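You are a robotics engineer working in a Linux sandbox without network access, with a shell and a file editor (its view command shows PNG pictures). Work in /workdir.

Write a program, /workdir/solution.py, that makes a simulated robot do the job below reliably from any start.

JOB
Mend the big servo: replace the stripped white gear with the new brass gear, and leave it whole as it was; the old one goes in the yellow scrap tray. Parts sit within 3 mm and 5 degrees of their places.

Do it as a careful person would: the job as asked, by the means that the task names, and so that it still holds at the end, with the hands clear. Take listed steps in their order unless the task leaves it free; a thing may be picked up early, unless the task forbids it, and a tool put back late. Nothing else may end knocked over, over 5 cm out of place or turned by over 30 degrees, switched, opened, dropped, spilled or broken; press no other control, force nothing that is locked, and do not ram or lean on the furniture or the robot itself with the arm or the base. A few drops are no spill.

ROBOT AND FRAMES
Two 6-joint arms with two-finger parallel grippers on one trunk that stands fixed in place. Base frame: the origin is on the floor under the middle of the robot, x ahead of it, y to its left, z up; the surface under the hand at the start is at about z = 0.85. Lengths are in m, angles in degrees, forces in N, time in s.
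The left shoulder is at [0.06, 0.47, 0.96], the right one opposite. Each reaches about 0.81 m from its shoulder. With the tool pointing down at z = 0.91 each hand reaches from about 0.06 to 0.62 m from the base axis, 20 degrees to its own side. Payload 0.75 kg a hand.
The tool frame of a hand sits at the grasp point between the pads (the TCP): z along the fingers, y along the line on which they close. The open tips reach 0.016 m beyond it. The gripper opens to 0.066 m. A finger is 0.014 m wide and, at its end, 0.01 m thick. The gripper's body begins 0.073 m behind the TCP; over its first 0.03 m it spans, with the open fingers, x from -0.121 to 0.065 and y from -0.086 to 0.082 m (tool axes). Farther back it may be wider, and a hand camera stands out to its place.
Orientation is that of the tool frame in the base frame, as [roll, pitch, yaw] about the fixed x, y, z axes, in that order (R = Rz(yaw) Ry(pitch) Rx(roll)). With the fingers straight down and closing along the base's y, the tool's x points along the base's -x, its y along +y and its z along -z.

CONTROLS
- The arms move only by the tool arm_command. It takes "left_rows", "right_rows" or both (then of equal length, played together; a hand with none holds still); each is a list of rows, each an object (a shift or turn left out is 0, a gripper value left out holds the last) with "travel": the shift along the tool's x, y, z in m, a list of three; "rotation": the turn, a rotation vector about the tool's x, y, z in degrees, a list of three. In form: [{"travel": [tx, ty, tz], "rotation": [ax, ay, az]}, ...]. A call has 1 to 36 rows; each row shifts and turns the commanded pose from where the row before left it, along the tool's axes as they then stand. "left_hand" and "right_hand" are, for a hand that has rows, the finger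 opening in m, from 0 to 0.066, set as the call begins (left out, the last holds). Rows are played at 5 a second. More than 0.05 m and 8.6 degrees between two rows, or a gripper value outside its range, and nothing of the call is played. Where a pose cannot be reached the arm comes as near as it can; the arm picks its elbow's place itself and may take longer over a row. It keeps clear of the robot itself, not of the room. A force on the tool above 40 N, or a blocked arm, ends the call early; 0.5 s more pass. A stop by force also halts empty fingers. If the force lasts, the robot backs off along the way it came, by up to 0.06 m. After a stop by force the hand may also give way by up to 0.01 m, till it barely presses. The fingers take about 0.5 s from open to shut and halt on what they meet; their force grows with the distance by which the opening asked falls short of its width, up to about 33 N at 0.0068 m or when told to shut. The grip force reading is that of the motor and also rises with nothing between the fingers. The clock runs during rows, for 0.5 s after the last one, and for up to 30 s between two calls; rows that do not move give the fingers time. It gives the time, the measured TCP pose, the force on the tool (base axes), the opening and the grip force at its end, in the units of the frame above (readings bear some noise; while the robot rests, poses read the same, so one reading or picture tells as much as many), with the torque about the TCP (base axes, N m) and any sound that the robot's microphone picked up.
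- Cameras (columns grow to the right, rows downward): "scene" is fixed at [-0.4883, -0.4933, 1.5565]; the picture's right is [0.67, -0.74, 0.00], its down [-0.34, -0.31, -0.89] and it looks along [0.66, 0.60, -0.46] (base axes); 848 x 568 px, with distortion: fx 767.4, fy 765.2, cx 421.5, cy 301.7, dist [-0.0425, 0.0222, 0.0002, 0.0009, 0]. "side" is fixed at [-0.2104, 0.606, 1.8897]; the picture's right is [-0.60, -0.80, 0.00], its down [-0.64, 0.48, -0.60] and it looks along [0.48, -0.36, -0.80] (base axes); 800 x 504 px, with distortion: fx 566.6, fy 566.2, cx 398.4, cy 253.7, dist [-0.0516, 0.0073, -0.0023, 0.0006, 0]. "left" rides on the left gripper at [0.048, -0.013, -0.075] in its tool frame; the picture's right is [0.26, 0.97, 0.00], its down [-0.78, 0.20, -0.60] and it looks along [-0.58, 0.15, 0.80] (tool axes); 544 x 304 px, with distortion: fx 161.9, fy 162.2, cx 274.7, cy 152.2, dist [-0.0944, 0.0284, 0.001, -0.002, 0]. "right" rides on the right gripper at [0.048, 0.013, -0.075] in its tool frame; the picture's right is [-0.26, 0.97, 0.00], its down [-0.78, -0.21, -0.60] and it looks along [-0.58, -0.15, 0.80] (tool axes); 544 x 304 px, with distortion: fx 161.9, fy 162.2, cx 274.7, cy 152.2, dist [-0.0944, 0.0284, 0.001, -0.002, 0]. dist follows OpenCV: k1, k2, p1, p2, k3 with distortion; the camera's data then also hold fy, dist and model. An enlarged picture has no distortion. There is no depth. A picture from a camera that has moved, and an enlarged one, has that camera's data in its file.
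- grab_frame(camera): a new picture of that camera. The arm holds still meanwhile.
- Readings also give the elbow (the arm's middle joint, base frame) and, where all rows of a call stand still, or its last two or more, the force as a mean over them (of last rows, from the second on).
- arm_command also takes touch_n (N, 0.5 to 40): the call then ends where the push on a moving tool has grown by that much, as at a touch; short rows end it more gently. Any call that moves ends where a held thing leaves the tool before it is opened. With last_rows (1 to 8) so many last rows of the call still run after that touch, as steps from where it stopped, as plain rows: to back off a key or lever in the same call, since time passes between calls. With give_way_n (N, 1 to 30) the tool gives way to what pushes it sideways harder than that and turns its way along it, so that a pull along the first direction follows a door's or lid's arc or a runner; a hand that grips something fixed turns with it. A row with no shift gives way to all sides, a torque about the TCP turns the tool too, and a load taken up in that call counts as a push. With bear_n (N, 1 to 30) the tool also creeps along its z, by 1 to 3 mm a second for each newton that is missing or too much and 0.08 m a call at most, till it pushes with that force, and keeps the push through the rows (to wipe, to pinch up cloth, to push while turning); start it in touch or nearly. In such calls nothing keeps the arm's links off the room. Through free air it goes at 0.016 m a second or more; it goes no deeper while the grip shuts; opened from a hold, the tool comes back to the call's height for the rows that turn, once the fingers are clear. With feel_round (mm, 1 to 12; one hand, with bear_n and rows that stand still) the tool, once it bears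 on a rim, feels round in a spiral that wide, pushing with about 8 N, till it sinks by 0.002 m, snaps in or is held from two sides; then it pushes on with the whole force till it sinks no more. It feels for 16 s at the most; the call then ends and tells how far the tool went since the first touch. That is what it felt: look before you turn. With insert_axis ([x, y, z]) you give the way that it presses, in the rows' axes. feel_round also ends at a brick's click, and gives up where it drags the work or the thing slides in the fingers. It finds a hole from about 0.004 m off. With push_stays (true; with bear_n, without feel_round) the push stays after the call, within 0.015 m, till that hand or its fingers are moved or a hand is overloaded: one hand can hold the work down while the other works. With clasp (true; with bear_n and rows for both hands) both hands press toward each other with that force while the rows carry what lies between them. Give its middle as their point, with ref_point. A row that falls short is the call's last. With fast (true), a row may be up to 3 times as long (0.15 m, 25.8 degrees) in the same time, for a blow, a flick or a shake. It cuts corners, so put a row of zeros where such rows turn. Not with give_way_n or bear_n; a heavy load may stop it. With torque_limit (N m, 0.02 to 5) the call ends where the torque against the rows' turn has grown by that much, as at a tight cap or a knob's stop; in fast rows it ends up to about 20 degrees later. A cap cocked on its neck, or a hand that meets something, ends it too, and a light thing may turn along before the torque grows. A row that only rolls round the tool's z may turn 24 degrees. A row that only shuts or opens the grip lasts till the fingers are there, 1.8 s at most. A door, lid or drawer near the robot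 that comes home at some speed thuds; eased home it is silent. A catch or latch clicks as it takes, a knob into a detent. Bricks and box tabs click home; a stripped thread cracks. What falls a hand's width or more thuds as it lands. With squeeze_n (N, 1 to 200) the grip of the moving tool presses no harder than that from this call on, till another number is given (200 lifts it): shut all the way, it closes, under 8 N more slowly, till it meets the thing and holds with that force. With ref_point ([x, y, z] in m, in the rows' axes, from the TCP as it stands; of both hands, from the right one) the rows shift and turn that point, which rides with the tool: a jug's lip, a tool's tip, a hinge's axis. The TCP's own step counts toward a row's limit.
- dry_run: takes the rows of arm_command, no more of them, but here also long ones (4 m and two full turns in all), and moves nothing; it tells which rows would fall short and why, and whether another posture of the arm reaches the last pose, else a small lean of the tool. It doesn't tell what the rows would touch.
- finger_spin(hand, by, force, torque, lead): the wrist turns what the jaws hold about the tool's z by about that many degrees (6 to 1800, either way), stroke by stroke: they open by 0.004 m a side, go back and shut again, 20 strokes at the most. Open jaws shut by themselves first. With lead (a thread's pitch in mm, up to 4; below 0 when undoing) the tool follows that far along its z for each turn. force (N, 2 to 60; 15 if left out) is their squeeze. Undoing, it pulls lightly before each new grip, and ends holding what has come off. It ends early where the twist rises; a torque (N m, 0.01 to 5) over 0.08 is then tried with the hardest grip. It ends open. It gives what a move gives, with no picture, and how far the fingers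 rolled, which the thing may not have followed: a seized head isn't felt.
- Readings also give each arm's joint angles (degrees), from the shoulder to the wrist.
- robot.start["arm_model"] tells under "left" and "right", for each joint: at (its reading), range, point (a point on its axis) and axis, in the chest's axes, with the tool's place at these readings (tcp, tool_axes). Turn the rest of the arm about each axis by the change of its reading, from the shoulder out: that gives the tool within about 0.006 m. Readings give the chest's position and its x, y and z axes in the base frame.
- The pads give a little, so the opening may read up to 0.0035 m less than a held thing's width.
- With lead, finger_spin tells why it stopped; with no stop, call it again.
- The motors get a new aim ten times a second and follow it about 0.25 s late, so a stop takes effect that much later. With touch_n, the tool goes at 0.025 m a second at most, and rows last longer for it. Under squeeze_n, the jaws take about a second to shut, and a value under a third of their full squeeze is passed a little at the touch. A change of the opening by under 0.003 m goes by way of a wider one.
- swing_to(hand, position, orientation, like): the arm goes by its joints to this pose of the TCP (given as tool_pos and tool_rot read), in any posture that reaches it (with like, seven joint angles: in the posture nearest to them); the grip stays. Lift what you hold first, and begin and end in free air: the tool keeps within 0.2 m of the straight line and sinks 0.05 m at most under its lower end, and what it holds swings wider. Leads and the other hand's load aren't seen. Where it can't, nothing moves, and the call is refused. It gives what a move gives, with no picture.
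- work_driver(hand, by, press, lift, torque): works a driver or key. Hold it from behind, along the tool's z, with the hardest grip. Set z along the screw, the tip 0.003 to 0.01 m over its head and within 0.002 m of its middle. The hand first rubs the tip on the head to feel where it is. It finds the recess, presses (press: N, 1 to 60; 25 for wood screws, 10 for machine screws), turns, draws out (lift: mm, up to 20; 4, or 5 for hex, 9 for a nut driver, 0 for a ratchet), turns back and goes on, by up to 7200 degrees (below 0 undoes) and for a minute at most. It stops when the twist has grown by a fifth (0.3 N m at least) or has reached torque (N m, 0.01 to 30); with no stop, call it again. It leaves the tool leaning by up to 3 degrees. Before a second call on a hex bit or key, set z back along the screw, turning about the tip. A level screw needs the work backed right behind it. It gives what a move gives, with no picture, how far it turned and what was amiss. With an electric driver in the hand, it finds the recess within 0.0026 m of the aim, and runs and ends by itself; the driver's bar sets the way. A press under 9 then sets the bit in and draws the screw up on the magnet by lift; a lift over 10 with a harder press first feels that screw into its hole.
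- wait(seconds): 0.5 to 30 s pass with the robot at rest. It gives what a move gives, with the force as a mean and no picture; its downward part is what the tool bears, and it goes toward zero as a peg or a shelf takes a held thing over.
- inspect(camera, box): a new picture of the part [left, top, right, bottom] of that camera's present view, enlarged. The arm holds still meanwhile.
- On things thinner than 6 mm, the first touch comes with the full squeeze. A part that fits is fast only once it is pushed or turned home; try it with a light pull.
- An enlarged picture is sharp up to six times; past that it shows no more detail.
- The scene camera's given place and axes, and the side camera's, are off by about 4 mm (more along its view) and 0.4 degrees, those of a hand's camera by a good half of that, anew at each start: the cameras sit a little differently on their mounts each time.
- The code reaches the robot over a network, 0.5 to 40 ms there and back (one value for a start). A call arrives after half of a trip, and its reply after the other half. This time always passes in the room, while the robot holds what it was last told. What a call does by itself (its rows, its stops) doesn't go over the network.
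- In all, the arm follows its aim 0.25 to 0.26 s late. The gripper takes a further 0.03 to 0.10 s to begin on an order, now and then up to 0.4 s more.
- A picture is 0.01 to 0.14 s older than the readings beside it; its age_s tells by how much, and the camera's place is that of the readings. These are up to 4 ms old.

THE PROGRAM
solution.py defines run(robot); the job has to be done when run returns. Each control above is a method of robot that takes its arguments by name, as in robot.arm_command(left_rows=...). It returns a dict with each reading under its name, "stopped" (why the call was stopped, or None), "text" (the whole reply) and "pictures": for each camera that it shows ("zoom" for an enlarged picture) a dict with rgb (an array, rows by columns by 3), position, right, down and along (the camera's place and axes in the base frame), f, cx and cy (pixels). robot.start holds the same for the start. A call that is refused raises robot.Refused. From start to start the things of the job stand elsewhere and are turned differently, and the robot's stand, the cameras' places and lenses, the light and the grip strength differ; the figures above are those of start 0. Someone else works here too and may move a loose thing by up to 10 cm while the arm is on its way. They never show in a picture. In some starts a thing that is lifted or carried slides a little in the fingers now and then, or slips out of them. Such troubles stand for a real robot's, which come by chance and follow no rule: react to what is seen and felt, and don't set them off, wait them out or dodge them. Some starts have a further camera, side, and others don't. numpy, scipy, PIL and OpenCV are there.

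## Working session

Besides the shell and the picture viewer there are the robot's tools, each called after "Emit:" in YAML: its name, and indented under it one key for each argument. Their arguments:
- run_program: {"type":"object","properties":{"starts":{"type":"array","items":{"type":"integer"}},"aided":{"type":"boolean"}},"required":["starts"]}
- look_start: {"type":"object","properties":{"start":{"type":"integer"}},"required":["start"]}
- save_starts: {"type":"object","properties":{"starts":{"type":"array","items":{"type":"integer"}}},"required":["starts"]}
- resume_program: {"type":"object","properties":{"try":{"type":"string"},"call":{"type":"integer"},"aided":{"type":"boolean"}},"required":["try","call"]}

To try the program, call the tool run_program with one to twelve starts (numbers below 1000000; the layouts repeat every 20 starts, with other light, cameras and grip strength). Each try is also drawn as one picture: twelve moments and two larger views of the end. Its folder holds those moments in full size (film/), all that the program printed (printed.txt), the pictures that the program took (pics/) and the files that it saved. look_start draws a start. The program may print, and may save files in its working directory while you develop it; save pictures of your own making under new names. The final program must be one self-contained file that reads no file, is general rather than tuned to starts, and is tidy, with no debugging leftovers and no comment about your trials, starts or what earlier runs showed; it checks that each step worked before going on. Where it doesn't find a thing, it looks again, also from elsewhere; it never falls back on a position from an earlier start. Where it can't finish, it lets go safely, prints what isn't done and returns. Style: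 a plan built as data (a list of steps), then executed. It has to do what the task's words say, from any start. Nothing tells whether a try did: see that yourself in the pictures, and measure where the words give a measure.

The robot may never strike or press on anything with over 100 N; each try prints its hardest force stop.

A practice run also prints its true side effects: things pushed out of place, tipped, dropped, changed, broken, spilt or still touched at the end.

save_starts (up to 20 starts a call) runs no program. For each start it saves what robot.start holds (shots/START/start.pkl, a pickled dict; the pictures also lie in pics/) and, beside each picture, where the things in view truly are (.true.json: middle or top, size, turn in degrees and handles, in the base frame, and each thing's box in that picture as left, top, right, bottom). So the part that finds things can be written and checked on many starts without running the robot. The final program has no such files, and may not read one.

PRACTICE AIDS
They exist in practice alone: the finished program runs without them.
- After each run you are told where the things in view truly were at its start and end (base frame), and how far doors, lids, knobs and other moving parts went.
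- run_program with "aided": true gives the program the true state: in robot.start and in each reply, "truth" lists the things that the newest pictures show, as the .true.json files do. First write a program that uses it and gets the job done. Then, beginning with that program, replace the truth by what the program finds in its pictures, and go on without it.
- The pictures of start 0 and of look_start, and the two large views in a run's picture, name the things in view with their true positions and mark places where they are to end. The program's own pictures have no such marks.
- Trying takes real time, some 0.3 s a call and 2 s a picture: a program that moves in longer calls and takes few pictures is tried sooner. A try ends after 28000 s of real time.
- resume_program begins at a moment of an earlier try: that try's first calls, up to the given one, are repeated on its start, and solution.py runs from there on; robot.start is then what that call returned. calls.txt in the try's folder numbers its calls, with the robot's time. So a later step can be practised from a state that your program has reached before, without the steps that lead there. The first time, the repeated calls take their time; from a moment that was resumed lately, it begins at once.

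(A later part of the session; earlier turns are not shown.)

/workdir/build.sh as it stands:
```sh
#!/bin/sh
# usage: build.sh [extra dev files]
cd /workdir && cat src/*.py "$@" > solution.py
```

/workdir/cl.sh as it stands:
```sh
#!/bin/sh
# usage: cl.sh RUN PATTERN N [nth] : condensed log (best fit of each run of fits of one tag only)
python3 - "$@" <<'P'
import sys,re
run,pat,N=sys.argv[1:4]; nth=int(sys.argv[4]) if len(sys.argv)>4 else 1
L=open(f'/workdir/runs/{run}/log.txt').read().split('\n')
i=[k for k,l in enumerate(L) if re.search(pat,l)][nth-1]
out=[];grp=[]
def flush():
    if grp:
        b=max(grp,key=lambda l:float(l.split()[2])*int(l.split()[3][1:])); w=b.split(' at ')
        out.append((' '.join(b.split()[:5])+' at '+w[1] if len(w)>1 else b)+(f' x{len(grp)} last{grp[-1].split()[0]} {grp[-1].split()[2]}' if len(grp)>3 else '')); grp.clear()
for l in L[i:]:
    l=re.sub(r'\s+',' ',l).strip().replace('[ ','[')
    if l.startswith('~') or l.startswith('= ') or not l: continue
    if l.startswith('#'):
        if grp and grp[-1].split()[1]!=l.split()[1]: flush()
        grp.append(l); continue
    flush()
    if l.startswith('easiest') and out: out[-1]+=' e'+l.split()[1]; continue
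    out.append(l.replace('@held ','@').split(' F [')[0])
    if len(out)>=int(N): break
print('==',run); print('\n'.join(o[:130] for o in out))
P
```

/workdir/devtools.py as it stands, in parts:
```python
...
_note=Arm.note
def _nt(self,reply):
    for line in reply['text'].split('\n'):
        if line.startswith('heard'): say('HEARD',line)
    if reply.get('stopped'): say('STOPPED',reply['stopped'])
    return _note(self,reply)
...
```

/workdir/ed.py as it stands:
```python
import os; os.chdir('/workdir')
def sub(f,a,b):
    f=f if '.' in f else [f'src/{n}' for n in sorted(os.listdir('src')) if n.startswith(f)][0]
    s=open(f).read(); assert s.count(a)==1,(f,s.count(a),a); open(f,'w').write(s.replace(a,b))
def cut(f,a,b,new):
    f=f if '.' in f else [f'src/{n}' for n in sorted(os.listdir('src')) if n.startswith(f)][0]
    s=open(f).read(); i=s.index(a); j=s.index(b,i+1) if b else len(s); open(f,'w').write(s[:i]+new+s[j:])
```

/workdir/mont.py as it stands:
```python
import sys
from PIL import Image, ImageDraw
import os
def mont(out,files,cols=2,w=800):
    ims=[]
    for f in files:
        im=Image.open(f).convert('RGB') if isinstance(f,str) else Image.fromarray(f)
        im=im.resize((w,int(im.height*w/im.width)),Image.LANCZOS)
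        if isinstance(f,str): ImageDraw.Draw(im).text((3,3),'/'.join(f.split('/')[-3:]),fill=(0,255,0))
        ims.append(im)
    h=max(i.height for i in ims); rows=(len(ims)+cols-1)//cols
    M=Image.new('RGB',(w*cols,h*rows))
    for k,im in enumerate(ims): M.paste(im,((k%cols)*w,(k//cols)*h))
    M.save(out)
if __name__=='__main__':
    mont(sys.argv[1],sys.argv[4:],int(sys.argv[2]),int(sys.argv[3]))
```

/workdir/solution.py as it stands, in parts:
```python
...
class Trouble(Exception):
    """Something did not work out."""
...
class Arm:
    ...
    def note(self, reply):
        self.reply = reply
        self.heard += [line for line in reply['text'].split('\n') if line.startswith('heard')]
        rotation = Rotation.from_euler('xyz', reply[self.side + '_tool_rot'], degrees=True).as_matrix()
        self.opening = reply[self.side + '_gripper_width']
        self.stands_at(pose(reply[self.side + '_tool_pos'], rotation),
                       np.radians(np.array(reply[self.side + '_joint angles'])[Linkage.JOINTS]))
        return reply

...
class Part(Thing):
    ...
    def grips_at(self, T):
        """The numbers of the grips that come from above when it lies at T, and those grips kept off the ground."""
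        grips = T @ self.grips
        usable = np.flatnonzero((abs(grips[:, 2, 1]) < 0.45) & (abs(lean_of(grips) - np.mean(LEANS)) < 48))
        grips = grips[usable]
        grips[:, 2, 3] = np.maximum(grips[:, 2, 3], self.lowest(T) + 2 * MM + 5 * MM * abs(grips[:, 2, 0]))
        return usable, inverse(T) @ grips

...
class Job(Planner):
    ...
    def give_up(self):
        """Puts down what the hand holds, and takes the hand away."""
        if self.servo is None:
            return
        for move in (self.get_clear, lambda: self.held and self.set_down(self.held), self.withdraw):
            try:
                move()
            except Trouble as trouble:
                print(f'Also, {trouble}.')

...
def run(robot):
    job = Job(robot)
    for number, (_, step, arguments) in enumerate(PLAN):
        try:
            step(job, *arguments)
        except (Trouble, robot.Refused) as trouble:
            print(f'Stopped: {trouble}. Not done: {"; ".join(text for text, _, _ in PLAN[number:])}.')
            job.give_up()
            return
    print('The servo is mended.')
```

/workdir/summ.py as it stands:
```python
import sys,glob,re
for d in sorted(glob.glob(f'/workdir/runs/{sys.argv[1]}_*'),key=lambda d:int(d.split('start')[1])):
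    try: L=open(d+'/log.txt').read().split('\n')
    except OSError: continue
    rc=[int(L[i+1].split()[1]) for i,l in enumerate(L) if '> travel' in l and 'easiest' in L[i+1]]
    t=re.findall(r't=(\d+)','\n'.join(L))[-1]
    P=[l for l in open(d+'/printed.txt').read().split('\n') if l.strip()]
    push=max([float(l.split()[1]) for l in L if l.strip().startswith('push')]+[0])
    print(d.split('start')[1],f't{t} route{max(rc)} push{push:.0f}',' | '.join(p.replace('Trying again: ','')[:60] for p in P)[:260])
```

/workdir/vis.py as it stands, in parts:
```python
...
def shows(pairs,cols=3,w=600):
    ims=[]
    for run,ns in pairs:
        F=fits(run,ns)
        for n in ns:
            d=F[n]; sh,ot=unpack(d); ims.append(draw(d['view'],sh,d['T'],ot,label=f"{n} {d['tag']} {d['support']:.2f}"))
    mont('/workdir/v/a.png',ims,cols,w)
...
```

```bash
cd /workdir && ls && ls runs/033_start180 runs/032_start165 && diff -r src src_033
```

```text
an.py
build.sh
cal1.py
cal2.py
cal3.py
cal4.py
cal5.py
cl.sh
cs.py
cv1.py
dev0.py
devdrop.py
devtools.py
ed.py
eng.py
fs.py
hid.py
hv.py
it.py
kin.py
log.txt
mc.py
misses.py
mont.py
off.py
pics
plot.py
pt.py
rt.py
runs
sec.sh
shots
slides.py
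snap.py
solution.py
src
src_023
src_026
src_027
src_028
src_030
src_031
src_033
src_old
start0
summ.py
t.py
t_trial.py
tr.sh
v
vis.py
runs/032_start165:
bench.pkl
calls.txt
film.png
fits.pkl
log.txt
printed.txt
solution.py

runs/033_start180:
bench.pkl
calls.txt
film.png
fits.pkl
log.txt
printed.txt
solution.py
diff -r src/b_model.py src_033/b_model.py
100,102c100,101
<                            lattice((-30, -1, 28), np.linspace(-86, 86, 9), (-85,)),
<                            lattice((-30, 28), np.linspace(-86, 86, 7), (-120,)),
<                            lattice((46, 65), np.linspace(-35, 15, 4), (-88, -112)),
---
>                            lattice((-30, 28), (-86, -57, -28, 0, 28, 57, 86), (-85, -120)),
>                            lattice((65,), (-35, -10, 15), (-90, -112)),
diff -r src/i_choice.py src_033/i_choice.py
132,135c132
<         """Some ways to a pose, and their costs: direct or raised, turning on the way, at an end or drawn in.
< 
<         A part is best carried low and away from the bench's edge, in case it falls.
<         """
---
>         """Some ways to a pose, and their costs: direct or raised, turning on the way, at an end or drawn in."""
146,151c143,146
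<             here, there, first, last = start[:3, 3], end[:3, 3], start[:3, :3], end[:3, :3]
<             ways = [[start], [pose(hand.pose[:3, 3], last), pose(here, last)]]
<             ways += [[start, pose(place, first), pose(place, last)]
<                      for place in (here, there, here + inward, there + inward, here + 2 * inward)]
<             for way in ways:
<                 stops = [hand.pose, *way, end, goal]
---
>             here, there = start[:3, 3], end[:3, 3]
>             for place in (None, here, there, here + inward, there + inward, here + 2 * inward):
>                 middle = [] if place is None else [pose(place, start[:3, :3]), pose(place, end[:3, :3])]
>                 stops = [hand.pose, start, *middle, end, goal]
154,157c149
<                 cost = hand.stretch(route) + self.bench.crowding(route, points, known, 14 * MM) + 1
<                 if part:
<                     cost += lack(route[:, 0, 3] - self.bench.front, 30 * MM, 5 * MM)
<                     cost += lack(self.bench.level + HOVER, route[:, 2, 3], 35 * MM)
---
>                 over_edge = lack(route[:, 0, 3] - self.bench.front, 30 * MM, 5 * MM) if part else 0
159c151,152
<                 costs.append(cost.sum())
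---
>                 costs.append(np.sum(hand.stretch(route) + self.bench.crowding(route, points, known, 14 * MM)
>                                     + over_edge + 1))
160a154,155
> 
> 
```

```bash
cd /workdir && cp src_033/i_choice.py src/i_choice.py && cat > /tmp/e2.py <<'E'
import sys; sys.path.insert(0,'/workdir')
from ed import *
sub('j_job','''            except Trouble as trouble:
                print(f'Also, {trouble}.')''','''            except (Trouble, self.robot.Refused) as trouble:
                print(f'Also, {trouble}.')''')
sub('j_job','''        except (Trouble, robot.Refused) as trouble:
            print(f'Stopped''','''        except Exception as trouble:
            print(f'Stopped''')
sub('g_things','''        grips = grips[usable]
        grips[:, 2, 3]''','''        if not len(usable):
            raise Trouble(f'the {self.name} cannot be gripped as it lies')
        grips = grips[usable]
        grips[:, 2, 3]''')
E
python3 /tmp/e2.py && ./build.sh && awk 'length>120' src/*.py; python3 -m pyflakes solution.py 2>&1 | head; python3 - <<'E'
import ast,re
s=open('/workdir/solution.py').read(); t=ast.parse(s)
names=set()
for n in ast.walk(t):
    if isinstance(n,(ast.FunctionDef,ast.ClassDef)): names.add(n.name)
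    if isinstance(n,ast.Name) and isinstance(n.ctx,ast.Store): names.add(n.id)
    if isinstance(n,ast.Attribute) and isinstance(n.ctx,ast.Store): names.add(n.attr)
    if isinstance(n,ast.alias): names.add(n.asname or n.name)
print([n for n in sorted(names) if len(re.findall(r'\b'+n+r'\b',s))<2])
loads={n.attr for n in ast.walk(t) if isinstance(n,ast.Attribute) and isinstance(n.ctx,ast.Load)}
print({n.attr for n in ast.walk(t) if isinstance(n,ast.Attribute) and isinstance(n.ctx,ast.Store)}-loads)
E
```

```text
python3.13: No module named pyflakes
['run']
{'reply'}
```

```bash
cd /workdir && cat > /tmp/e3.py <<'E'
import sys; sys.path.insert(0,'/workdir')
from ed import *
sub('d_arm','''        self.reply = reply
''','')
sub('devtools.py','''def _nt(self,reply):
''','''def _nt(self,reply):
    self.reply=reply
''')
E
python3 /tmp/e3.py && ./build.sh devtools.py && python3 -c "import ast;ast.parse(open('solution.py').read())"
```

```text
(no output)
```

Emit:
run_program:
  starts: [200,201,202,203,204,205,206,207,208,209,210,211]
  aided: true

```text
start 200: the program ran to its end; ended at 328 s after 293 calls; force stops 0; side effects: none; picture: runs/034_start200/film.png
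truly, at the start (base frame, m): new brass gear middle [0.283, 0.222, 0.858], turned -12.0 degrees; black gear cover middle [0.355, 0.18, 0.912], turned -90.0 degrees; red servo horn middle [0.355, 0.161, 0.934], turned -90.0 degrees; scrap tray top [0.345, -0.05, 0.854], turned -90.0 degrees; big servo leaflet middle [0.376, 0.554, 0.983], turned -93.0 degrees; aa battery middle [0.42, -0.24, 0.857], turned -77.0 degrees; camera tripod middle [0.755, 0.162, 1.115], turned -39.0 degrees; wire cutters handle middle [0.602, 0.184, 0.856], turned to -0.0 degrees (shut 0.0, open 22.0); wire cutters middle [0.603, 0.152, 0.855], turned -21.0 degrees
truly, at the end (base frame, m): new brass gear middle [0.355, 0.181, 0.908], turned -65.0 degrees; black gear cover middle [0.355, 0.18, 0.912], turned -90.0 degrees; red servo horn middle [0.355, 0.161, 0.934], turned -90.0 degrees; stripped white gear middle [0.343, -0.051, 0.862], turned -61.0 degrees; scrap tray top [0.345, -0.05, 0.854], turned -90.0 degrees; yellow scrap tray middle [0.345, -0.05, 0.862], turned -90.0 degrees; wire cutters middle [0.603, 0.152, 0.855], turned -21.0 degrees; wire cutters handle middle [0.602, 0.184, 0.856], turned to -0.0 degrees (shut 0.0, open 22.0); big servo leaflet middle [0.376, 0.554, 0.983], turned -93.0 degrees; aa battery middle [0.42, -0.24, 0.857], turned -77.0 degrees; camera tripod middle [0.755, 0.162, 1.115], turned -39.0 degrees
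truly, parts that move: wire cutters handle turns from 0 (shut) to 22 (open) degrees: -0 at the start, -0 to -0 on the way, -0 at the end
The servo is mended.

start 201: the program ran to its end; ended at 374 s after 334 calls; force stops 0; side effects: none; picture: runs/034_start201/film.png
truly, at the start (base frame, m): new brass gear middle [0.341, -0.022, 0.858], turned -106.0 degrees; black gear cover middle [0.305, 0.08, 0.912], turned -90.0 degrees; red servo horn middle [0.305, 0.061, 0.934], turned -90.0 degrees; scrap tray top [0.295, -0.15, 0.854], turned -90.0 degrees; yellow scrap tray middle [0.295, -0.15, 0.862], turned -90.0 degrees; aa battery middle [0.37, -0.34, 0.857], turned -77.0 degrees; wire cutters middle [0.553, 0.052, 0.855], turned -21.0 degrees; wire cutters handle middle [0.552, 0.084, 0.856], turned to -0.0 degrees (shut 0.0, open 22.0); big servo leaflet middle [0.335, 0.462, 0.983], turned -89.0 degrees; camera tripod middle [0.705, 0.062, 1.115], turned -39.0 degrees
truly, at the end (base frame, m): new brass gear middle [0.305, 0.081, 0.908], turned -150.0 degrees; black gear cover middle [0.305, 0.08, 0.912], turned -90.0 degrees; red servo horn middle [0.305, 0.061, 0.934], turned -90.0 degrees; stripped white gear middle [0.294, -0.15, 0.862], turned -69.0 degrees; scrap tray top [0.295, -0.15, 0.854], turned -90.0 degrees; yellow scrap tray middle [0.295, -0.15, 0.862], turned -90.0 degrees; aa battery middle [0.37, -0.34, 0.857], turned -77.0 degrees; wire cutters middle [0.553, 0.052, 0.855], turned -21.0 degrees; wire cutters handle middle [0.552, 0.084, 0.856], turned to -0.0 degrees (shut 0.0, open 22.0); big servo leaflet middle [0.335, 0.462, 0.983], turned -89.0 degrees; camera tripod middle [0.705, 0.062, 1.115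], turned -39.0 degrees
truly, parts that move: wire cutters handle turns from 0 (shut) to 22 (open) degrees: -0 at the start, -0 to -0 on the way, -0 at the end
The servo is mended.

start 202: the program ran to its end; ended at 354 s after 299 calls; force stops 0; side effects: none; picture: runs/034_start202/film.png
truly, at the start (base frame, m): new brass gear middle [0.296, 0.19, 0.86], turned 31.0 degrees; black gear cover middle [0.355, 0.08, 0.912], turned -90.0 degrees; red servo horn middle [0.355, 0.061, 0.934], turned -90.0 degrees; scrap tray top [0.352, -0.035, 0.854], turned 97.0 degrees; yellow scrap tray middle [0.352, -0.035, 0.862], turned 97.0 degrees; big servo leaflet middle [0.379, 0.462, 0.983], turned -89.0 degrees; wire cutters middle [0.603, 0.052, 0.855], turned -21.0 degrees; wire cutters handle middle [0.602, 0.084, 0.856], turned to -0.0 degrees (shut 0.0, open 22.0); aa battery middle [0.42, -0.34, 0.857], turned -77.0 degrees; camera tripod middle [0.755, 0.062, 1.115], turned -39.0 degrees
truly, at the end (base frame, m): new brass gear middle [0.355, 0.081, 0.908], turned 115.0 degrees; black gear cover middle [0.355, 0.08, 0.912], turned -90.0 degrees; red servo horn middle [0.355, 0.061, 0.934], turned -89.0 degrees; stripped white gear middle [0.354, -0.033, 0.862], turned -61.0 degrees; scrap tray top [0.352, -0.035, 0.854], turned 97.0 degrees; yellow scrap tray middle [0.352, -0.035, 0.862], turned 97.0 degrees; aa battery middle [0.42, -0.34, 0.857], turned -77.0 degrees; wire cutters middle [0.603, 0.052, 0.855], turned -21.0 degrees; wire cutters handle middle [0.602, 0.084, 0.856], turned to -0.0 degrees (shut 0.0, open 22.0); big servo leaflet middle [0.379, 0.462, 0.983], turned -89.0 degrees
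truly, parts that move: wire cutters handle turns from 0 (shut) to 22 (open) degrees: -0 at the start, -0 to -0 on the way, -0 at the end
The servo is mended.

start 203: the program ran to its end; ended at 436 s after 356 calls; force stops 0; side effects: none; picture: runs/034_start203/film.png
truly, at the start (base frame, m): new brass gear middle [0.372, -0.057, 0.858], turned -18.0 degrees; black gear cover middle [0.405, 0.08, 0.912], turned -90.0 degrees; red servo horn middle [0.405, 0.061, 0.934], turned -90.0 degrees; scrap tray top [0.395, -0.15, 0.854], turned -90.0 degrees; yellow scrap tray middle [0.395, -0.15, 0.862], turned -90.0 degrees; aa battery middle [0.47, -0.34, 0.857], turned -77.0 degrees; big servo leaflet middle [0.422, 0.445, 0.983], turned -88.0 degrees; wire cutters middle [0.653, 0.052, 0.855], turned -21.0 degrees
truly, at the end (base frame, m): new brass gear middle [0.405, 0.081, 0.908], turned -54.0 degrees; black gear cover middle [0.405, 0.08, 0.912], turned -90.0 degrees; red servo horn middle [0.405, 0.061, 0.934], turned -90.0 degrees; stripped white gear middle [0.386, -0.138, 0.863], turned -79.0 degrees; scrap tray top [0.395, -0.15, 0.854], turned -90.0 degrees; yellow scrap tray middle [0.395, -0.15, 0.862], turned -90.0 degrees; aa battery middle [0.47, -0.34, 0.857], turned -77.0 degrees; wire cutters middle [0.653, 0.052, 0.855], turned -21.0 degrees; big servo leaflet middle [0.422, 0.445, 0.983], turned -88.0 degrees; wire cutters handle middle [0.652, 0.084, 0.856], turned to -0.0 degrees (shut 0.0, open 22.0)
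truly, parts that move: wire cutters handle turns from 0 (shut) to 22 (open) degrees: -0 at the start, -0 to -0 on the way, -0 at the end
Trying again: the left arm stopped: stopped in row 2 (left hand): the held thing left the tool; the commanded pose is now the measured one.
The servo is mended.

start 204: the program ran to its end; ended at 363 s after 325 calls; force stops 0; side effects: none; picture: runs/034_start204/film.png
truly, at the start (base frame, m): new brass gear middle [0.451, 0.117, 0.858], turned 8.0 degrees; black gear cover middle [0.355, 0.23, 0.912], turned -90.0 degrees; red servo horn middle [0.355, 0.211, 0.934], turned -90.0 degrees; scrap tray top [0.345, 0.0, 0.854], turned -90.0 degrees; big servo leaflet middle [0.371, 0.622, 0.983], turned -90.0 degrees; aa battery middle [0.42, -0.19, 0.857], turned -77.0 degrees; yellow scrap tray middle [0.345, 0.0, 0.862], turned -90.0 degrees; camera tripod middle [0.755, 0.212, 1.115], turned -39.0 degrees
truly, at the end (base frame, m): new brass gear middle [0.355, 0.231, 0.908], turned -54.0 degrees; black gear cover middle [0.355, 0.23, 0.912], turned -90.0 degrees; red servo horn middle [0.355, 0.211, 0.934], turned -90.0 degrees; stripped white gear middle [0.342, 0.0, 0.862], turned -59.0 degrees; scrap tray top [0.345, 0.0, 0.854], turned -90.0 degrees; yellow scrap tray middle [0.345, 0.0, 0.862], turned -90.0 degrees; wire cutters middle [0.603, 0.202, 0.855], turned -21.0 degrees; wire cutters handle middle [0.602, 0.234, 0.856], turned to -0.0 degrees (shut 0.0, open 22.0); big servo leaflet middle [0.371, 0.622, 0.983], turned -90.0 degrees; aa battery middle [0.42, -0.19, 0.857], turned -77.0 degrees; camera tripod middle [0.755, 0.212, 1.115], turned -39.0 degrees
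truly, parts that move: wire cutters handle turns from 0 (shut) to 22 (open) degrees: -0 at the start, -0 to -0 on the way, -0 at the end
The servo is mended.

start 205: the program ran to its end; ended at 370 s after 321 calls; force stops 0; side effects: none; picture: runs/034_start205/film.png
truly, at the start (base frame, m): new brass gear middle [0.391, 0.289, 0.858], turned 157.0 degrees; black gear cover middle [0.455, 0.23, 0.912], turned -90.0 degrees; red servo horn middle [0.455, 0.211, 0.934], turned -90.0 degrees; scrap tray top [0.445, 0.0, 0.854], turned -90.0 degrees; big servo leaflet middle [0.489, 0.611, 0.983], turned -93.0 degrees
truly, at the end (base frame, m): new brass gear middle [0.455, 0.231, 0.908], turned 94.0 degrees; black gear cover middle [0.455, 0.23, 0.912], turned -91.0 degrees; red servo horn middle [0.455, 0.211, 0.934], turned -90.0 degrees; stripped white gear middle [0.441, -0.001, 0.862], turned -50.0 degrees; scrap tray top [0.445, 0.0, 0.854], turned -90.0 degrees; yellow scrap tray middle [0.445, 0.0, 0.862], turned -90.0 degrees; wire cutters middle [0.703, 0.202, 0.855], turned -21.0 degrees; wire cutters handle middle [0.702, 0.234, 0.856], turned to -0.0 degrees (shut 0.0, open 22.0); big servo leaflet middle [0.489, 0.611, 0.983], turned -93.0 degrees; camera tripod middle [0.855, 0.212, 1.115], turned -39.0 degrees
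truly, parts that move: wire cutters handle turns from 0 (shut) to 22 (open) degrees: -0 at the start, -0 to -0 on the way, -0 at the end
The servo is mended.

start 206: the program ran to its end; ended at 466 s after 480 calls; force stops 0; side effects: none; picture: runs/034_start206/film.png
truly, at the start (base frame, m): new brass gear middle [0.431, 0.279, 0.858], turned 177.0 degrees; black gear cover middle [0.355, 0.18, 0.912], turned -90.0 degrees; red servo horn middle [0.355, 0.161, 0.934], turned -90.0 degrees; scrap tray top [0.345, -0.05, 0.854], turned -90.0 degrees; big servo leaflet middle [0.399, 0.57, 0.983], turned -90.0 degrees; wire cutters handle middle [0.602, 0.184, 0.856], turned to -0.0 degrees (shut 0.0, open 22.0); wire cutters middle [0.603, 0.152, 0.855], turned -21.0 degrees; aa battery middle [0.42, -0.24, 0.857], turned -77.0 degrees; camera tripod middle [0.755, 0.162, 1.115], turned -39.0 degrees; yellow scrap tray middle [0.345, -0.05, 0.862], turned -90.0 degrees
truly, at the end (base frame, m): new brass gear middle [0.355, 0.181, 0.908], turned -6.0 degrees; black gear cover middle [0.355, 0.18, 0.912], turned -90.0 degrees; red servo horn middle [0.355, 0.161, 0.934], turned -89.0 degrees; stripped white gear middle [0.347, -0.05, 0.862], turned -63.0 degrees; scrap tray top [0.345, -0.05, 0.854], turned -90.0 degrees; yellow scrap tray middle [0.345, -0.05, 0.862], turned -90.0 degrees; wire cutters middle [0.603, 0.152, 0.855], turned -21.0 degrees; wire cutters handle middle [0.602, 0.184, 0.856], turned to -0.0 degrees (shut 0.0, open 22.0); aa battery middle [0.42, -0.24, 0.857], turned -77.0 degrees; big servo leaflet middle [0.399, 0.57, 0.983], turned -90.0 degrees
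truly, parts that move: wire cutters handle turns from 0 (shut) to 22 (open) degrees: -0 at the start, -0 to -0 on the way, -0 at the end
The servo is mended.

start 207: the program ran to its end; ended at 379 s after 293 calls; force stops 0; side effects: none; picture: runs/034_start207/film.png
truly, at the start (base frame, m): new brass gear middle [0.488, 0.145, 0.858], turned -89.0 degrees; black gear cover middle [0.405, 0.08, 0.912], turned -90.0 degrees; red servo horn middle [0.405, 0.061, 0.934], turned -90.0 degrees; scrap tray top [0.395, -0.15, 0.854], turned -90.0 degrees; yellow scrap tray middle [0.395, -0.15, 0.862], turned -90.0 degrees; big servo leaflet middle [0.433, 0.454, 0.983], turned -91.0 degrees; aa battery middle [0.47, -0.34, 0.857], turned -77.0 degrees; wire cutters handle middle [0.652, 0.084, 0.856], turned to -0.0 degrees (shut 0.0, open 22.0); wire cutters middle [0.653, 0.052, 0.855], turned -21.0 degrees; camera tripod middle [0.805, 0.062, 1.115], turned -39.0 degrees
truly, at the end (base frame, m): new brass gear middle [0.405, 0.081, 0.908], turned -90.0 degrees; black gear cover middle [0.405, 0.08, 0.912], turned -90.0 degrees; red servo horn middle [0.405, 0.061, 0.934], turned -90.0 degrees; stripped white gear middle [0.388, -0.147, 0.863], turned -72.0 degrees; scrap tray top [0.395, -0.15, 0.854], turned -90.0 degrees; yellow scrap tray middle [0.395, -0.15, 0.862], turned -90.0 degrees; aa battery middle [0.47, -0.34, 0.857], turned -77.0 degrees; wire cutters middle [0.653, 0.052, 0.855], turned -21.0 degrees; wire cutters handle middle [0.652, 0.084, 0.856], turned to -0.0 degrees (shut 0.0, open 22.0); big servo leaflet middle [0.433, 0.454, 0.983], turned -91.0 degrees; camera tripod middle [0.805, 0.062, 1.115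], turned -39.0 degrees
truly, parts that move: wire cutters handle turns from 0 (shut) to 22 (open) degrees: -0 at the start, -0 to -0 on the way, -0 at the end
The servo is mended.

start 208: the program ran to its end; ended at 367 s after 342 calls; force stops 0; side effects: none; picture: runs/034_start208/film.png
truly, at the start (base frame, m): new brass gear middle [0.278, 0.007, 0.858], turned -19.0 degrees; black gear cover middle [0.355, 0.08, 0.912], turned -90.0 degrees; red servo horn middle [0.355, 0.061, 0.934], turned -90.0 degrees; scrap tray top [0.345, -0.15, 0.854], turned -90.0 degrees; yellow scrap tray middle [0.345, -0.15, 0.862], turned -90.0 degrees; big servo leaflet middle [0.388, 0.457, 0.983], turned -92.0 degrees; wire cutters middle [0.603, 0.052, 0.855], turned -21.0 degrees; wire cutters handle middle [0.602, 0.084, 0.856], turned to -0.0 degrees (shut 0.0, open 22.0); aa battery middle [0.42, -0.34, 0.857], turned -77.0 degrees; camera tripod middle [0.755, 0.062, 1.115], turned -39.0 degrees
truly, at the end (base frame, m): new brass gear middle [0.355, 0.081, 0.908], turned -7.0 degrees; black gear cover middle [0.355, 0.08, 0.912], turned -90.0 degrees; red servo horn middle [0.355, 0.061, 0.934], turned -90.0 degrees; stripped white gear middle [0.346, -0.151, 0.862], turned -88.0 degrees; scrap tray top [0.345, -0.15, 0.854], turned -90.0 degrees; yellow scrap tray middle [0.345, -0.15, 0.862], turned -90.0 degrees; aa battery middle [0.42, -0.34, 0.857], turned -77.0 degrees; wire cutters middle [0.603, 0.052, 0.855], turned -21.0 degrees; wire cutters handle middle [0.602, 0.084, 0.856], turned to -0.0 degrees (shut 0.0, open 22.0); big servo leaflet middle [0.388, 0.457, 0.983], turned -92.0 degrees; camera tripod middle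 [0.755, 0.062, 1.115], turned -39.0 degrees
truly, parts that move: wire cutters handle turns from 0 (shut) to 22 (open) degrees: -0 at the start, -0 to -0 on the way, -0 at the end
The servo is mended.

start 209: the program ran to its end; ended at 358 s after 287 calls; force stops 0; side effects: none; picture: runs/034_start209/film.png
truly, at the start (base frame, m): new brass gear middle [0.419, -0.038, 0.858], turned 143.0 degrees; black gear cover middle [0.455, 0.08, 0.912], turned -90.0 degrees; red servo horn middle [0.455, 0.061, 0.934], turned -90.0 degrees; scrap tray top [0.445, -0.15, 0.854], turned -90.0 degrees; yellow scrap tray middle [0.445, -0.15, 0.862], turned -90.0 degrees; big servo leaflet middle [0.474, 0.449, 0.983], turned -94.0 degrees; aa battery middle [0.52, -0.34, 0.857], turned -77.0 degrees
truly, at the end (base frame, m): new brass gear middle [0.455, 0.081, 0.908], turned 116.0 degrees; black gear cover middle [0.455, 0.08, 0.912], turned -90.0 degrees; red servo horn middle [0.455, 0.061, 0.934], turned -90.0 degrees; stripped white gear middle [0.454, -0.148, 0.863], turned -81.0 degrees; scrap tray top [0.445, -0.15, 0.854], turned -90.0 degrees; yellow scrap tray middle [0.445, -0.15, 0.862], turned -90.0 degrees; wire cutters middle [0.703, 0.052, 0.855], turned -21.0 degrees; wire cutters handle middle [0.702, 0.084, 0.856], turned to -0.0 degrees (shut 0.0, open 22.0); big servo leaflet middle [0.474, 0.449, 0.983], turned -94.0 degrees; aa battery middle [0.52, -0.34, 0.857], turned -77.0 degrees; camera tripod middle [0.855, 0.062, 1.115], turned -39.0 degrees
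truly, parts that move: wire cutters handle turns from 0 (shut) to 22 (open) degrees: -0 at the start, -0 to -0 on the way, -0 at the end
The servo is mended.

start 210: the program ran to its end; ended at 350 s after 325 calls; force stops 0; side effects: none; picture: runs/034_start210/film.png
truly, at the start (base frame, m): new brass gear middle [0.428, -0.024, 0.858], turned 38.0 degrees; black gear cover middle [0.355, 0.13, 0.912], turned -90.0 degrees; red servo horn middle [0.355, 0.111, 0.934], turned -90.0 degrees; scrap tray top [0.345, -0.1, 0.854], turned -90.0 degrees; yellow scrap tray middle [0.345, -0.1, 0.862], turned -90.0 degrees; wire cutters middle [0.603, 0.102, 0.855], turned -21.0 degrees; aa battery middle [0.42, -0.29, 0.857], turned -77.0 degrees; wire cutters handle middle [0.602, 0.134, 0.856], turned to -0.0 degrees (shut 0.0, open 22.0); big servo leaflet middle [0.39, 0.502, 0.983], turned -92.0 degrees; camera tripod middle [0.755, 0.112, 1.115], turned -39.0 degrees
truly, at the end (base frame, m): new brass gear middle [0.355, 0.131, 0.908], turned 7.0 degrees; black gear cover middle [0.355, 0.13, 0.912], turned -90.0 degrees; red servo horn middle [0.355, 0.111, 0.934], turned -90.0 degrees; stripped white gear middle [0.346, -0.111, 0.863], turned -55.0 degrees; scrap tray top [0.345, -0.1, 0.854], turned -90.0 degrees; yellow scrap tray middle [0.345, -0.1, 0.862], turned -90.0 degrees; aa battery middle [0.42, -0.29, 0.857], turned -77.0 degrees; wire cutters middle [0.603, 0.102, 0.855], turned -21.0 degrees; wire cutters handle middle [0.602, 0.134, 0.856], turned to -0.0 degrees (shut 0.0, open 22.0); big servo leaflet middle [0.39, 0.502, 0.983], turned -92.0 degrees; camera tripod middle [0.755, 0.112, 1.115], turned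 -39.0 degrees
truly, parts that move: wire cutters handle turns from 0 (shut) to 22 (open) degrees: -0 at the start, -0 to -0 on the way, -0 at the end
The servo is mended.

start 211: the program ran to its end; ended at 539 s after 199 calls; force stops 0; side effects: none; picture: runs/034_start211/film.png
truly, at the start (base frame, m): new brass gear middle [0.493, 0.25, 0.858], turned 109.0 degrees; black gear cover middle [0.405, 0.18, 0.912], turned -90.0 degrees; red servo horn middle [0.405, 0.161, 0.934], turned -90.0 degrees; scrap tray top [0.395, -0.05, 0.854], turned -90.0 degrees; yellow scrap tray middle [0.395, -0.05, 0.862], turned -90.0 degrees; big servo leaflet middle [0.437, 0.567, 0.983], turned -92.0 degrees; aa battery middle [0.47, -0.24, 0.857], turned -77.0 degrees
truly, at the end (base frame, m): new brass gear middle [0.33, 0.21, 0.858], turned -16.0 degrees; black gear cover middle [0.432, 0.048, 0.862], turned -90.0 degrees; red servo horn middle [0.339, 0.077, 0.858], turned -91.0 degrees; stripped white gear middle [0.391, -0.048, 0.862], turned -56.0 degrees; scrap tray top [0.395, -0.05, 0.854], turned -90.0 degrees; yellow scrap tray middle [0.395, -0.05, 0.862], turned -90.0 degrees; wire cutters middle [0.653, 0.152, 0.855], turned -21.0 degrees; wire cutters handle middle [0.652, 0.184, 0.856], turned to -0.0 degrees (shut 0.0, open 22.0); big servo leaflet middle [0.437, 0.567, 0.983], turned -92.0 degrees; aa battery middle [0.47, -0.24, 0.857], turned -77.0 degrees; camera tripod middle [0.805, 0.162, 1.115], turned -39.0 degrees
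truly, parts that move: wire cutters handle turns from 0 (shut) to 22 (open) degrees: -0 at the start, -0 to -0 on the way, -0 at the end
Trying again: the servo was not made out.
Trying again: the servo was not made out.
Trying again: the servo was not made out.
Trying again: the servo was not made out.
Trying again: the servo was not made out.
Trying again: the servo was not made out.
Trying again: the servo was not made out.
Trying again: the servo was not made out.
Trying again: the servo was not made out.
Trying again: the servo was not made out.
Trying again: the servo was not made out.
Trying again: the servo was not made out.
Trying again: the servo was not made out.
Trying again: the servo was not made out.
Trying again: the servo was not made out.
Trying again: the servo was not made out.
Trying again: the servo was not made out.
Trying again: the servo was not made out.
Trying again: the servo was not made out.
Trying again: the servo was not made out.
Stopped: the brass gear could not be brought to the servo. Not done: fit the brass gear; put the cover back; put the horn back; take the hand away.
```

```bash
cd /workdir; python3 summ.py 034; ./cl.sh 034_start211 "> take brass" 50
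```

```text
200 t323 route44 push13 The servo is mended.
201 t368 route44 push0 The servo is mended.
202 t349 route35 push0 The servo is mended.
203 t431 route43 push12 the left arm stopped: stopped in row 2 (left hand): the held | The servo is mended.
204 t358 route40 push0 The servo is mended.
205 t365 route47 push0 The servo is mended.
206 t461 route46 push0 The servo is mended.
207 t374 route35 push10 The servo is mended.
208 t362 route49 push0 The servo is mended.
209 t350 route352 push0 The servo is mended.
210 t346 route55 push0 The servo is mended.
211 t534 route42 push0 the servo was not made out. | the servo was not made out. | the servo was not made out. | the servo was not made out. | the servo was not made out. | the servo was not made out. | the servo was not made out. | the servo was not made out. | the servo was not ma
== 034_start211
> take brass gear t=142
> choose_grip brass gear t=142 e4
> travel [91.9 72.7 2.4] h-155 l-21 0.0415 t=142 e25
TRUE circuit board [255.0 450.0 -44.0] yaw -103.0 tilt 0
#39 servo 0.81 n138 h0 d [-3.2 13.5 6.2] [-8.4 1.6 1.5]
#40 brass 0.92 n185 h15 at [89.6 71.2 -48.9] [2.7 -7.5 113.5]
> choose_grip brass gear t=149 e2
> travel [90.2 71.8 3.1] h-120 l-26 0.0415 t=149 e6
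#42 servo 0.71 n440 h0 d [2.6 -1.0 -10.1] [1.4 6.8 3.1]
#43 brass 0.92 n209 h17 at [91.7 64.3 -32.5] [-8.2 -10.7 146.9]
> choose_grip brass gear t=173 e6
> travel [91.3 64.2 3.2] h-135 l-20 0.0415 t=173 e4
#44 servo 0.70 n66 h0 d [0.7 -9.3 -0.6] [0.5 -0.1 -0.8]
#45 brass 0.91 n175 h15 at [90.6 71.2 -47.0] [-8.0 -10.8 135.2]
> choose_grip brass gear t=206 e6
#47 brass 0.92 n319 h17 at [85.5 67.7 -47.8] [-6.6 -11.0 123.8]
@brass gear w24.7 grip [1.2 -0.3 1.2] [-0.3 10.0 -0.0] off [84.2 67.6 -49.1] [-6.6 -11.3 123.9]
> lift brass gear t=246
#49 brass 0.93 n242 h10 at [82.6 69.8 -21.9] [-5.2 -11.4 124.0]
@brass gear w24.7 grip [1.3 -0.3 1.0] [-0.2 9.9 0.0] off [82.6 68.7 -22.2] [-5.2 -11.4 124.0]
> put_on brass gear t=248
> travel [-0.3 5.3 54.2] h90 l-10 t=248 e29
#51 servo 0.64 n162 h0 d [5.8 -7.0 9.2] [-0.4 -10.0 -4.0]
TROUBLE the servo was not made out
> lift brass gear t=256
> put_on brass gear t=256
> travel [-0.3 5.3 54.2] h90 l-10 t=256 e1
#53 servo 0.62 n151 h0 d [5.3 -7.4 9.7] [-0.7 -9.7 -3.9]
TROUBLE the servo was not made out
> lift brass gear t=267
> put_on brass gear t=279
> travel [-0.3 5.3 54.2] h90 l-10 t=279 e1
#55 servo 0.63 n155 h0 d [5.3 -7.4 9.9] [-0.7 -9.8 -3.9]
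TROUBLE the servo was not made out
> lift brass gear t=280
> put_on brass gear t=292
> travel [-0.3 5.3 54.2] h90 l-10 t=292 e1
#57 servo 0.62 n155 h0 d [5.1 -7.2 9.8] [-0.6 -9.6 -3.9]
TROUBLE the servo was not made out
> lift brass gear t=293
> put_on brass gear t=305
> travel [-0.3 5.3 54.2] h90 l-10 t=305 e1
#59 servo 0.63 n158 h0 d [5.4 -7.4 10.0] [-0.6 -9.8 -3.9]
TROUBLE the servo was not made out
> lift brass gear t=306
> put_on brass gear t=318
> travel [-0.3 5.3 54.2] h90 l-10 t=318 e1
#61 servo 0.63 n156 h0 d [5.0 -7.3 10.0] [-0.9 -9.8 -3.9]
TROUBLE the servo was not made out
> lift brass gear t=319
```

```bash
cd /workdir && sed -n 20,60p vis.py; grep -n "#3[4-9] \|#4[0-9] \|#5[01] " runs/034_start211/log.txt | cut -c1-170; python3 -c "
from vis import *
shows([('034_start211',[39,42,44,51])],2,700)"
```

```text
                d['view']=View(dict(rgb=d['rgb'],f=d['f'],cx=d['centre'][0],cy=d['centre'][1],position=P[:3,3],right=P[:3,0],down=P[:3,1],along=P[:3,2])); out[d['n']]=d
def shows(pairs,cols=3,w=600):
    ims=[]
    for run,ns in pairs:
        F=fits(run,ns)
        for n in ns:
            d=F[n]; sh,ot=unpack(d); ims.append(draw(d['view'],sh,d['T'],ot,label=f"{n} {d['tag']} {d['support']:.2f}"))
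    mont('/workdir/v/a.png',ims,cols,w)
def unpack(d):
    known={s.name:s.seen_where for s in MOUNT+WORKS+fingers(.05)}
    return [Shape(*s,known.get(s[0])) for s in d['shapes']],[(Shape(*s),U) for s,U in d['others']]
def draw(view,shapes,T,others=(),k=2,im=None,label=''):
    if im is None: im=cv2.resize(view.rgb.astype(np.uint8),None,fx=k,fy=k,interpolation=cv2.INTER_CUBIC)
    P=lambda p:tuple(np.round(((p+.5)*k-.5)*16).astype(int))
    for s in shapes:
        if s.tone: continue
        h=cv2.convexHull(np.clip(view.project(np.concatenate(s.placed(T))),-3000,3000).astype(np.float32))[:,0]
        if s.name!='case':
            for a,b in zip(h,np.roll(h,-1,0)): cv2.line(im,P(a),P(b),(255,0,255),1,cv2.LINE_AA,4)
    for o in outlines([view],shapes,T,others):
        o.search(2)
        for p,f,t in zip(o.pixels,o.found,o.trust):
            cv2.circle(im,P(p),20,(0,255,0) if t>.2 and length(p-f)<1.2 else (255,255,0),-1,cv2.LINE_AA,4)
    cv2.putText(im,label,(8,30),0,1,(0,255,255),2)
    return im
def show(run,ns,cols=3,w=600):
    F=fits(run,ns); ims=[]
    for n in ns:
        d=F[n]; sh,ot=unpack(d); ims.append(draw(d['view'],sh,d['T'],ot,label=f"{n} {d['tag']} {d['support']:.2f}"))
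    mont('/workdir/v/a.png',ims,cols,w)
def bundle(items,build,P,free,iters=(5,3,2,2),verbose=True):
    """items: dict(view,T,key,block); build(P,key)->shapes. joint fit of poses and dims"""
    for reach in iters:
        A=np.zeros((len(free),len(free)));b=np.zeros(len(free));tot=[];cache={}
        for it in items:
            if it['key'] not in cache: cache[it['key']]=build(P,it['key']),[build({**P,k:P[k]+.02},it['key']) for k in free]
            sh,alts=cache[it['key']]; bl=it.get('block',())
            it['fit']=F=fit([it['view']],sh,it['T'],bl,reaches=(reach,),turn_sd=it.get('turn_sd',(5,5,5)),shift_sd=it.get('shift_sd',.01),prior=it.get('prior')); it['T']=T=F.T; v=it['view']
            Js=[];gs=[];ws=[]
            for o in outlines([v],sh,T,bl):
                o.search(reach); i=[s is o.shape for s in sh].index(True)
162:   #34 white 0.38 n120 h-23 d [ 0.9 -2.3 -1.6] [-1.5 -4.2  1.8] at [  1.8   3.7  46.5] [-1.8 -4.6  5.8]
163:   #35 white 0.32 n104 h-20 d [ 0.7  0.1  0.0] [-2.0  4.0 -1.1] at [  1.5   5.9  48.2] [-2.3  3.8 -5.1]
172:   #36 white 0.77 n231 h27 d [ 0.5 -0.1 -0.2] [-0.1  0.0 -0.1] at [  -8.2 -221.1   27.3] [-0.8 -0.5 33.1]
174:   #37 tray 0.95 n209 h0 d [-3.9 14.7 -3.9] [ 1.5  0.8 -1.5] at [ -11.8 -220.2  -53.8] [ 1.5  0.6 -1.4]
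195:   #38 servo 0.43 n51 h0 d [  3.9   1.1  16.7] [ 1.3  8.6  3.3] 
196:   #39 servo 0.81 n138 h0 d [-3.2 13.5  6.2] [-8.4  1.6  1.5] 
197:   #40 brass 0.92 n185 h15 d [-0.5  1.1  1.0] [-3.6 -4.6 -1.7] at [ 89.6  71.2 -48.9] [  2.7  -7.5 113.5]
204:   #41 servo 0.21 n105 h0 d [ -5.0   1.2 -11.7] [-2.1  1.7  0.5] 
205:   #42 servo 0.71 n440 h0 d [  2.6  -1.0 -10.1] [ 1.4  6.8  3.1] 
206:   #43 brass 0.92 n209 h17 d [-4.7  2.9 17.4] [-2.9  5.9 -1.9] at [ 91.7  64.3 -32.5] [ -8.2 -10.7 146.9]
213:   #44 servo 0.70 n66 h0 d [ 0.7 -9.3 -0.6] [ 0.5 -0.1 -0.8] 
214:   #45 brass 0.91 n175 h15 d [ 5.6 -4.4  1.3] [-0.3  1.0  0.4] at [ 90.6  71.2 -47.0] [ -8.0 -10.8 135.2]
219:   #46 brass 0.94 n279 h23 d [ 0.1  4.0  1.7] [ 0.3  0.1  0.5] at [ 87.0  69.0 -48.0] [ -6.6 -10.7 123.8]
224:   #47 brass 0.92 n319 h17 d [-0.2  1.7  1.5] [-0.3 -0.1  0.1] at [ 85.5  67.7 -47.8] [ -6.6 -11.0 123.8]
226:   #48 brass 0.88 n217 h16 d [ 1.6  0.5  0.2] [-0.2 -0.1  0.1] at [ 84.2  68.7 -48.8] [ -6.6 -11.3 123.9]
230:   #49 brass 0.93 n242 h10 d [-0.1 -0.4  0.0] [-0.0 -0.1  0.1] at [ 82.6  69.8 -21.9] [ -5.2 -11.4 124.0]
236:   #50 servo 0.45 n122 h0 d [ 6.4  0.3  8.5] [ 1.8 -7.6 -4.1] 
237:   #51 servo 0.64 n162 h0 d [ 5.8 -7.0  9.2] [ -0.4 -10.0  -4.0] 
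```

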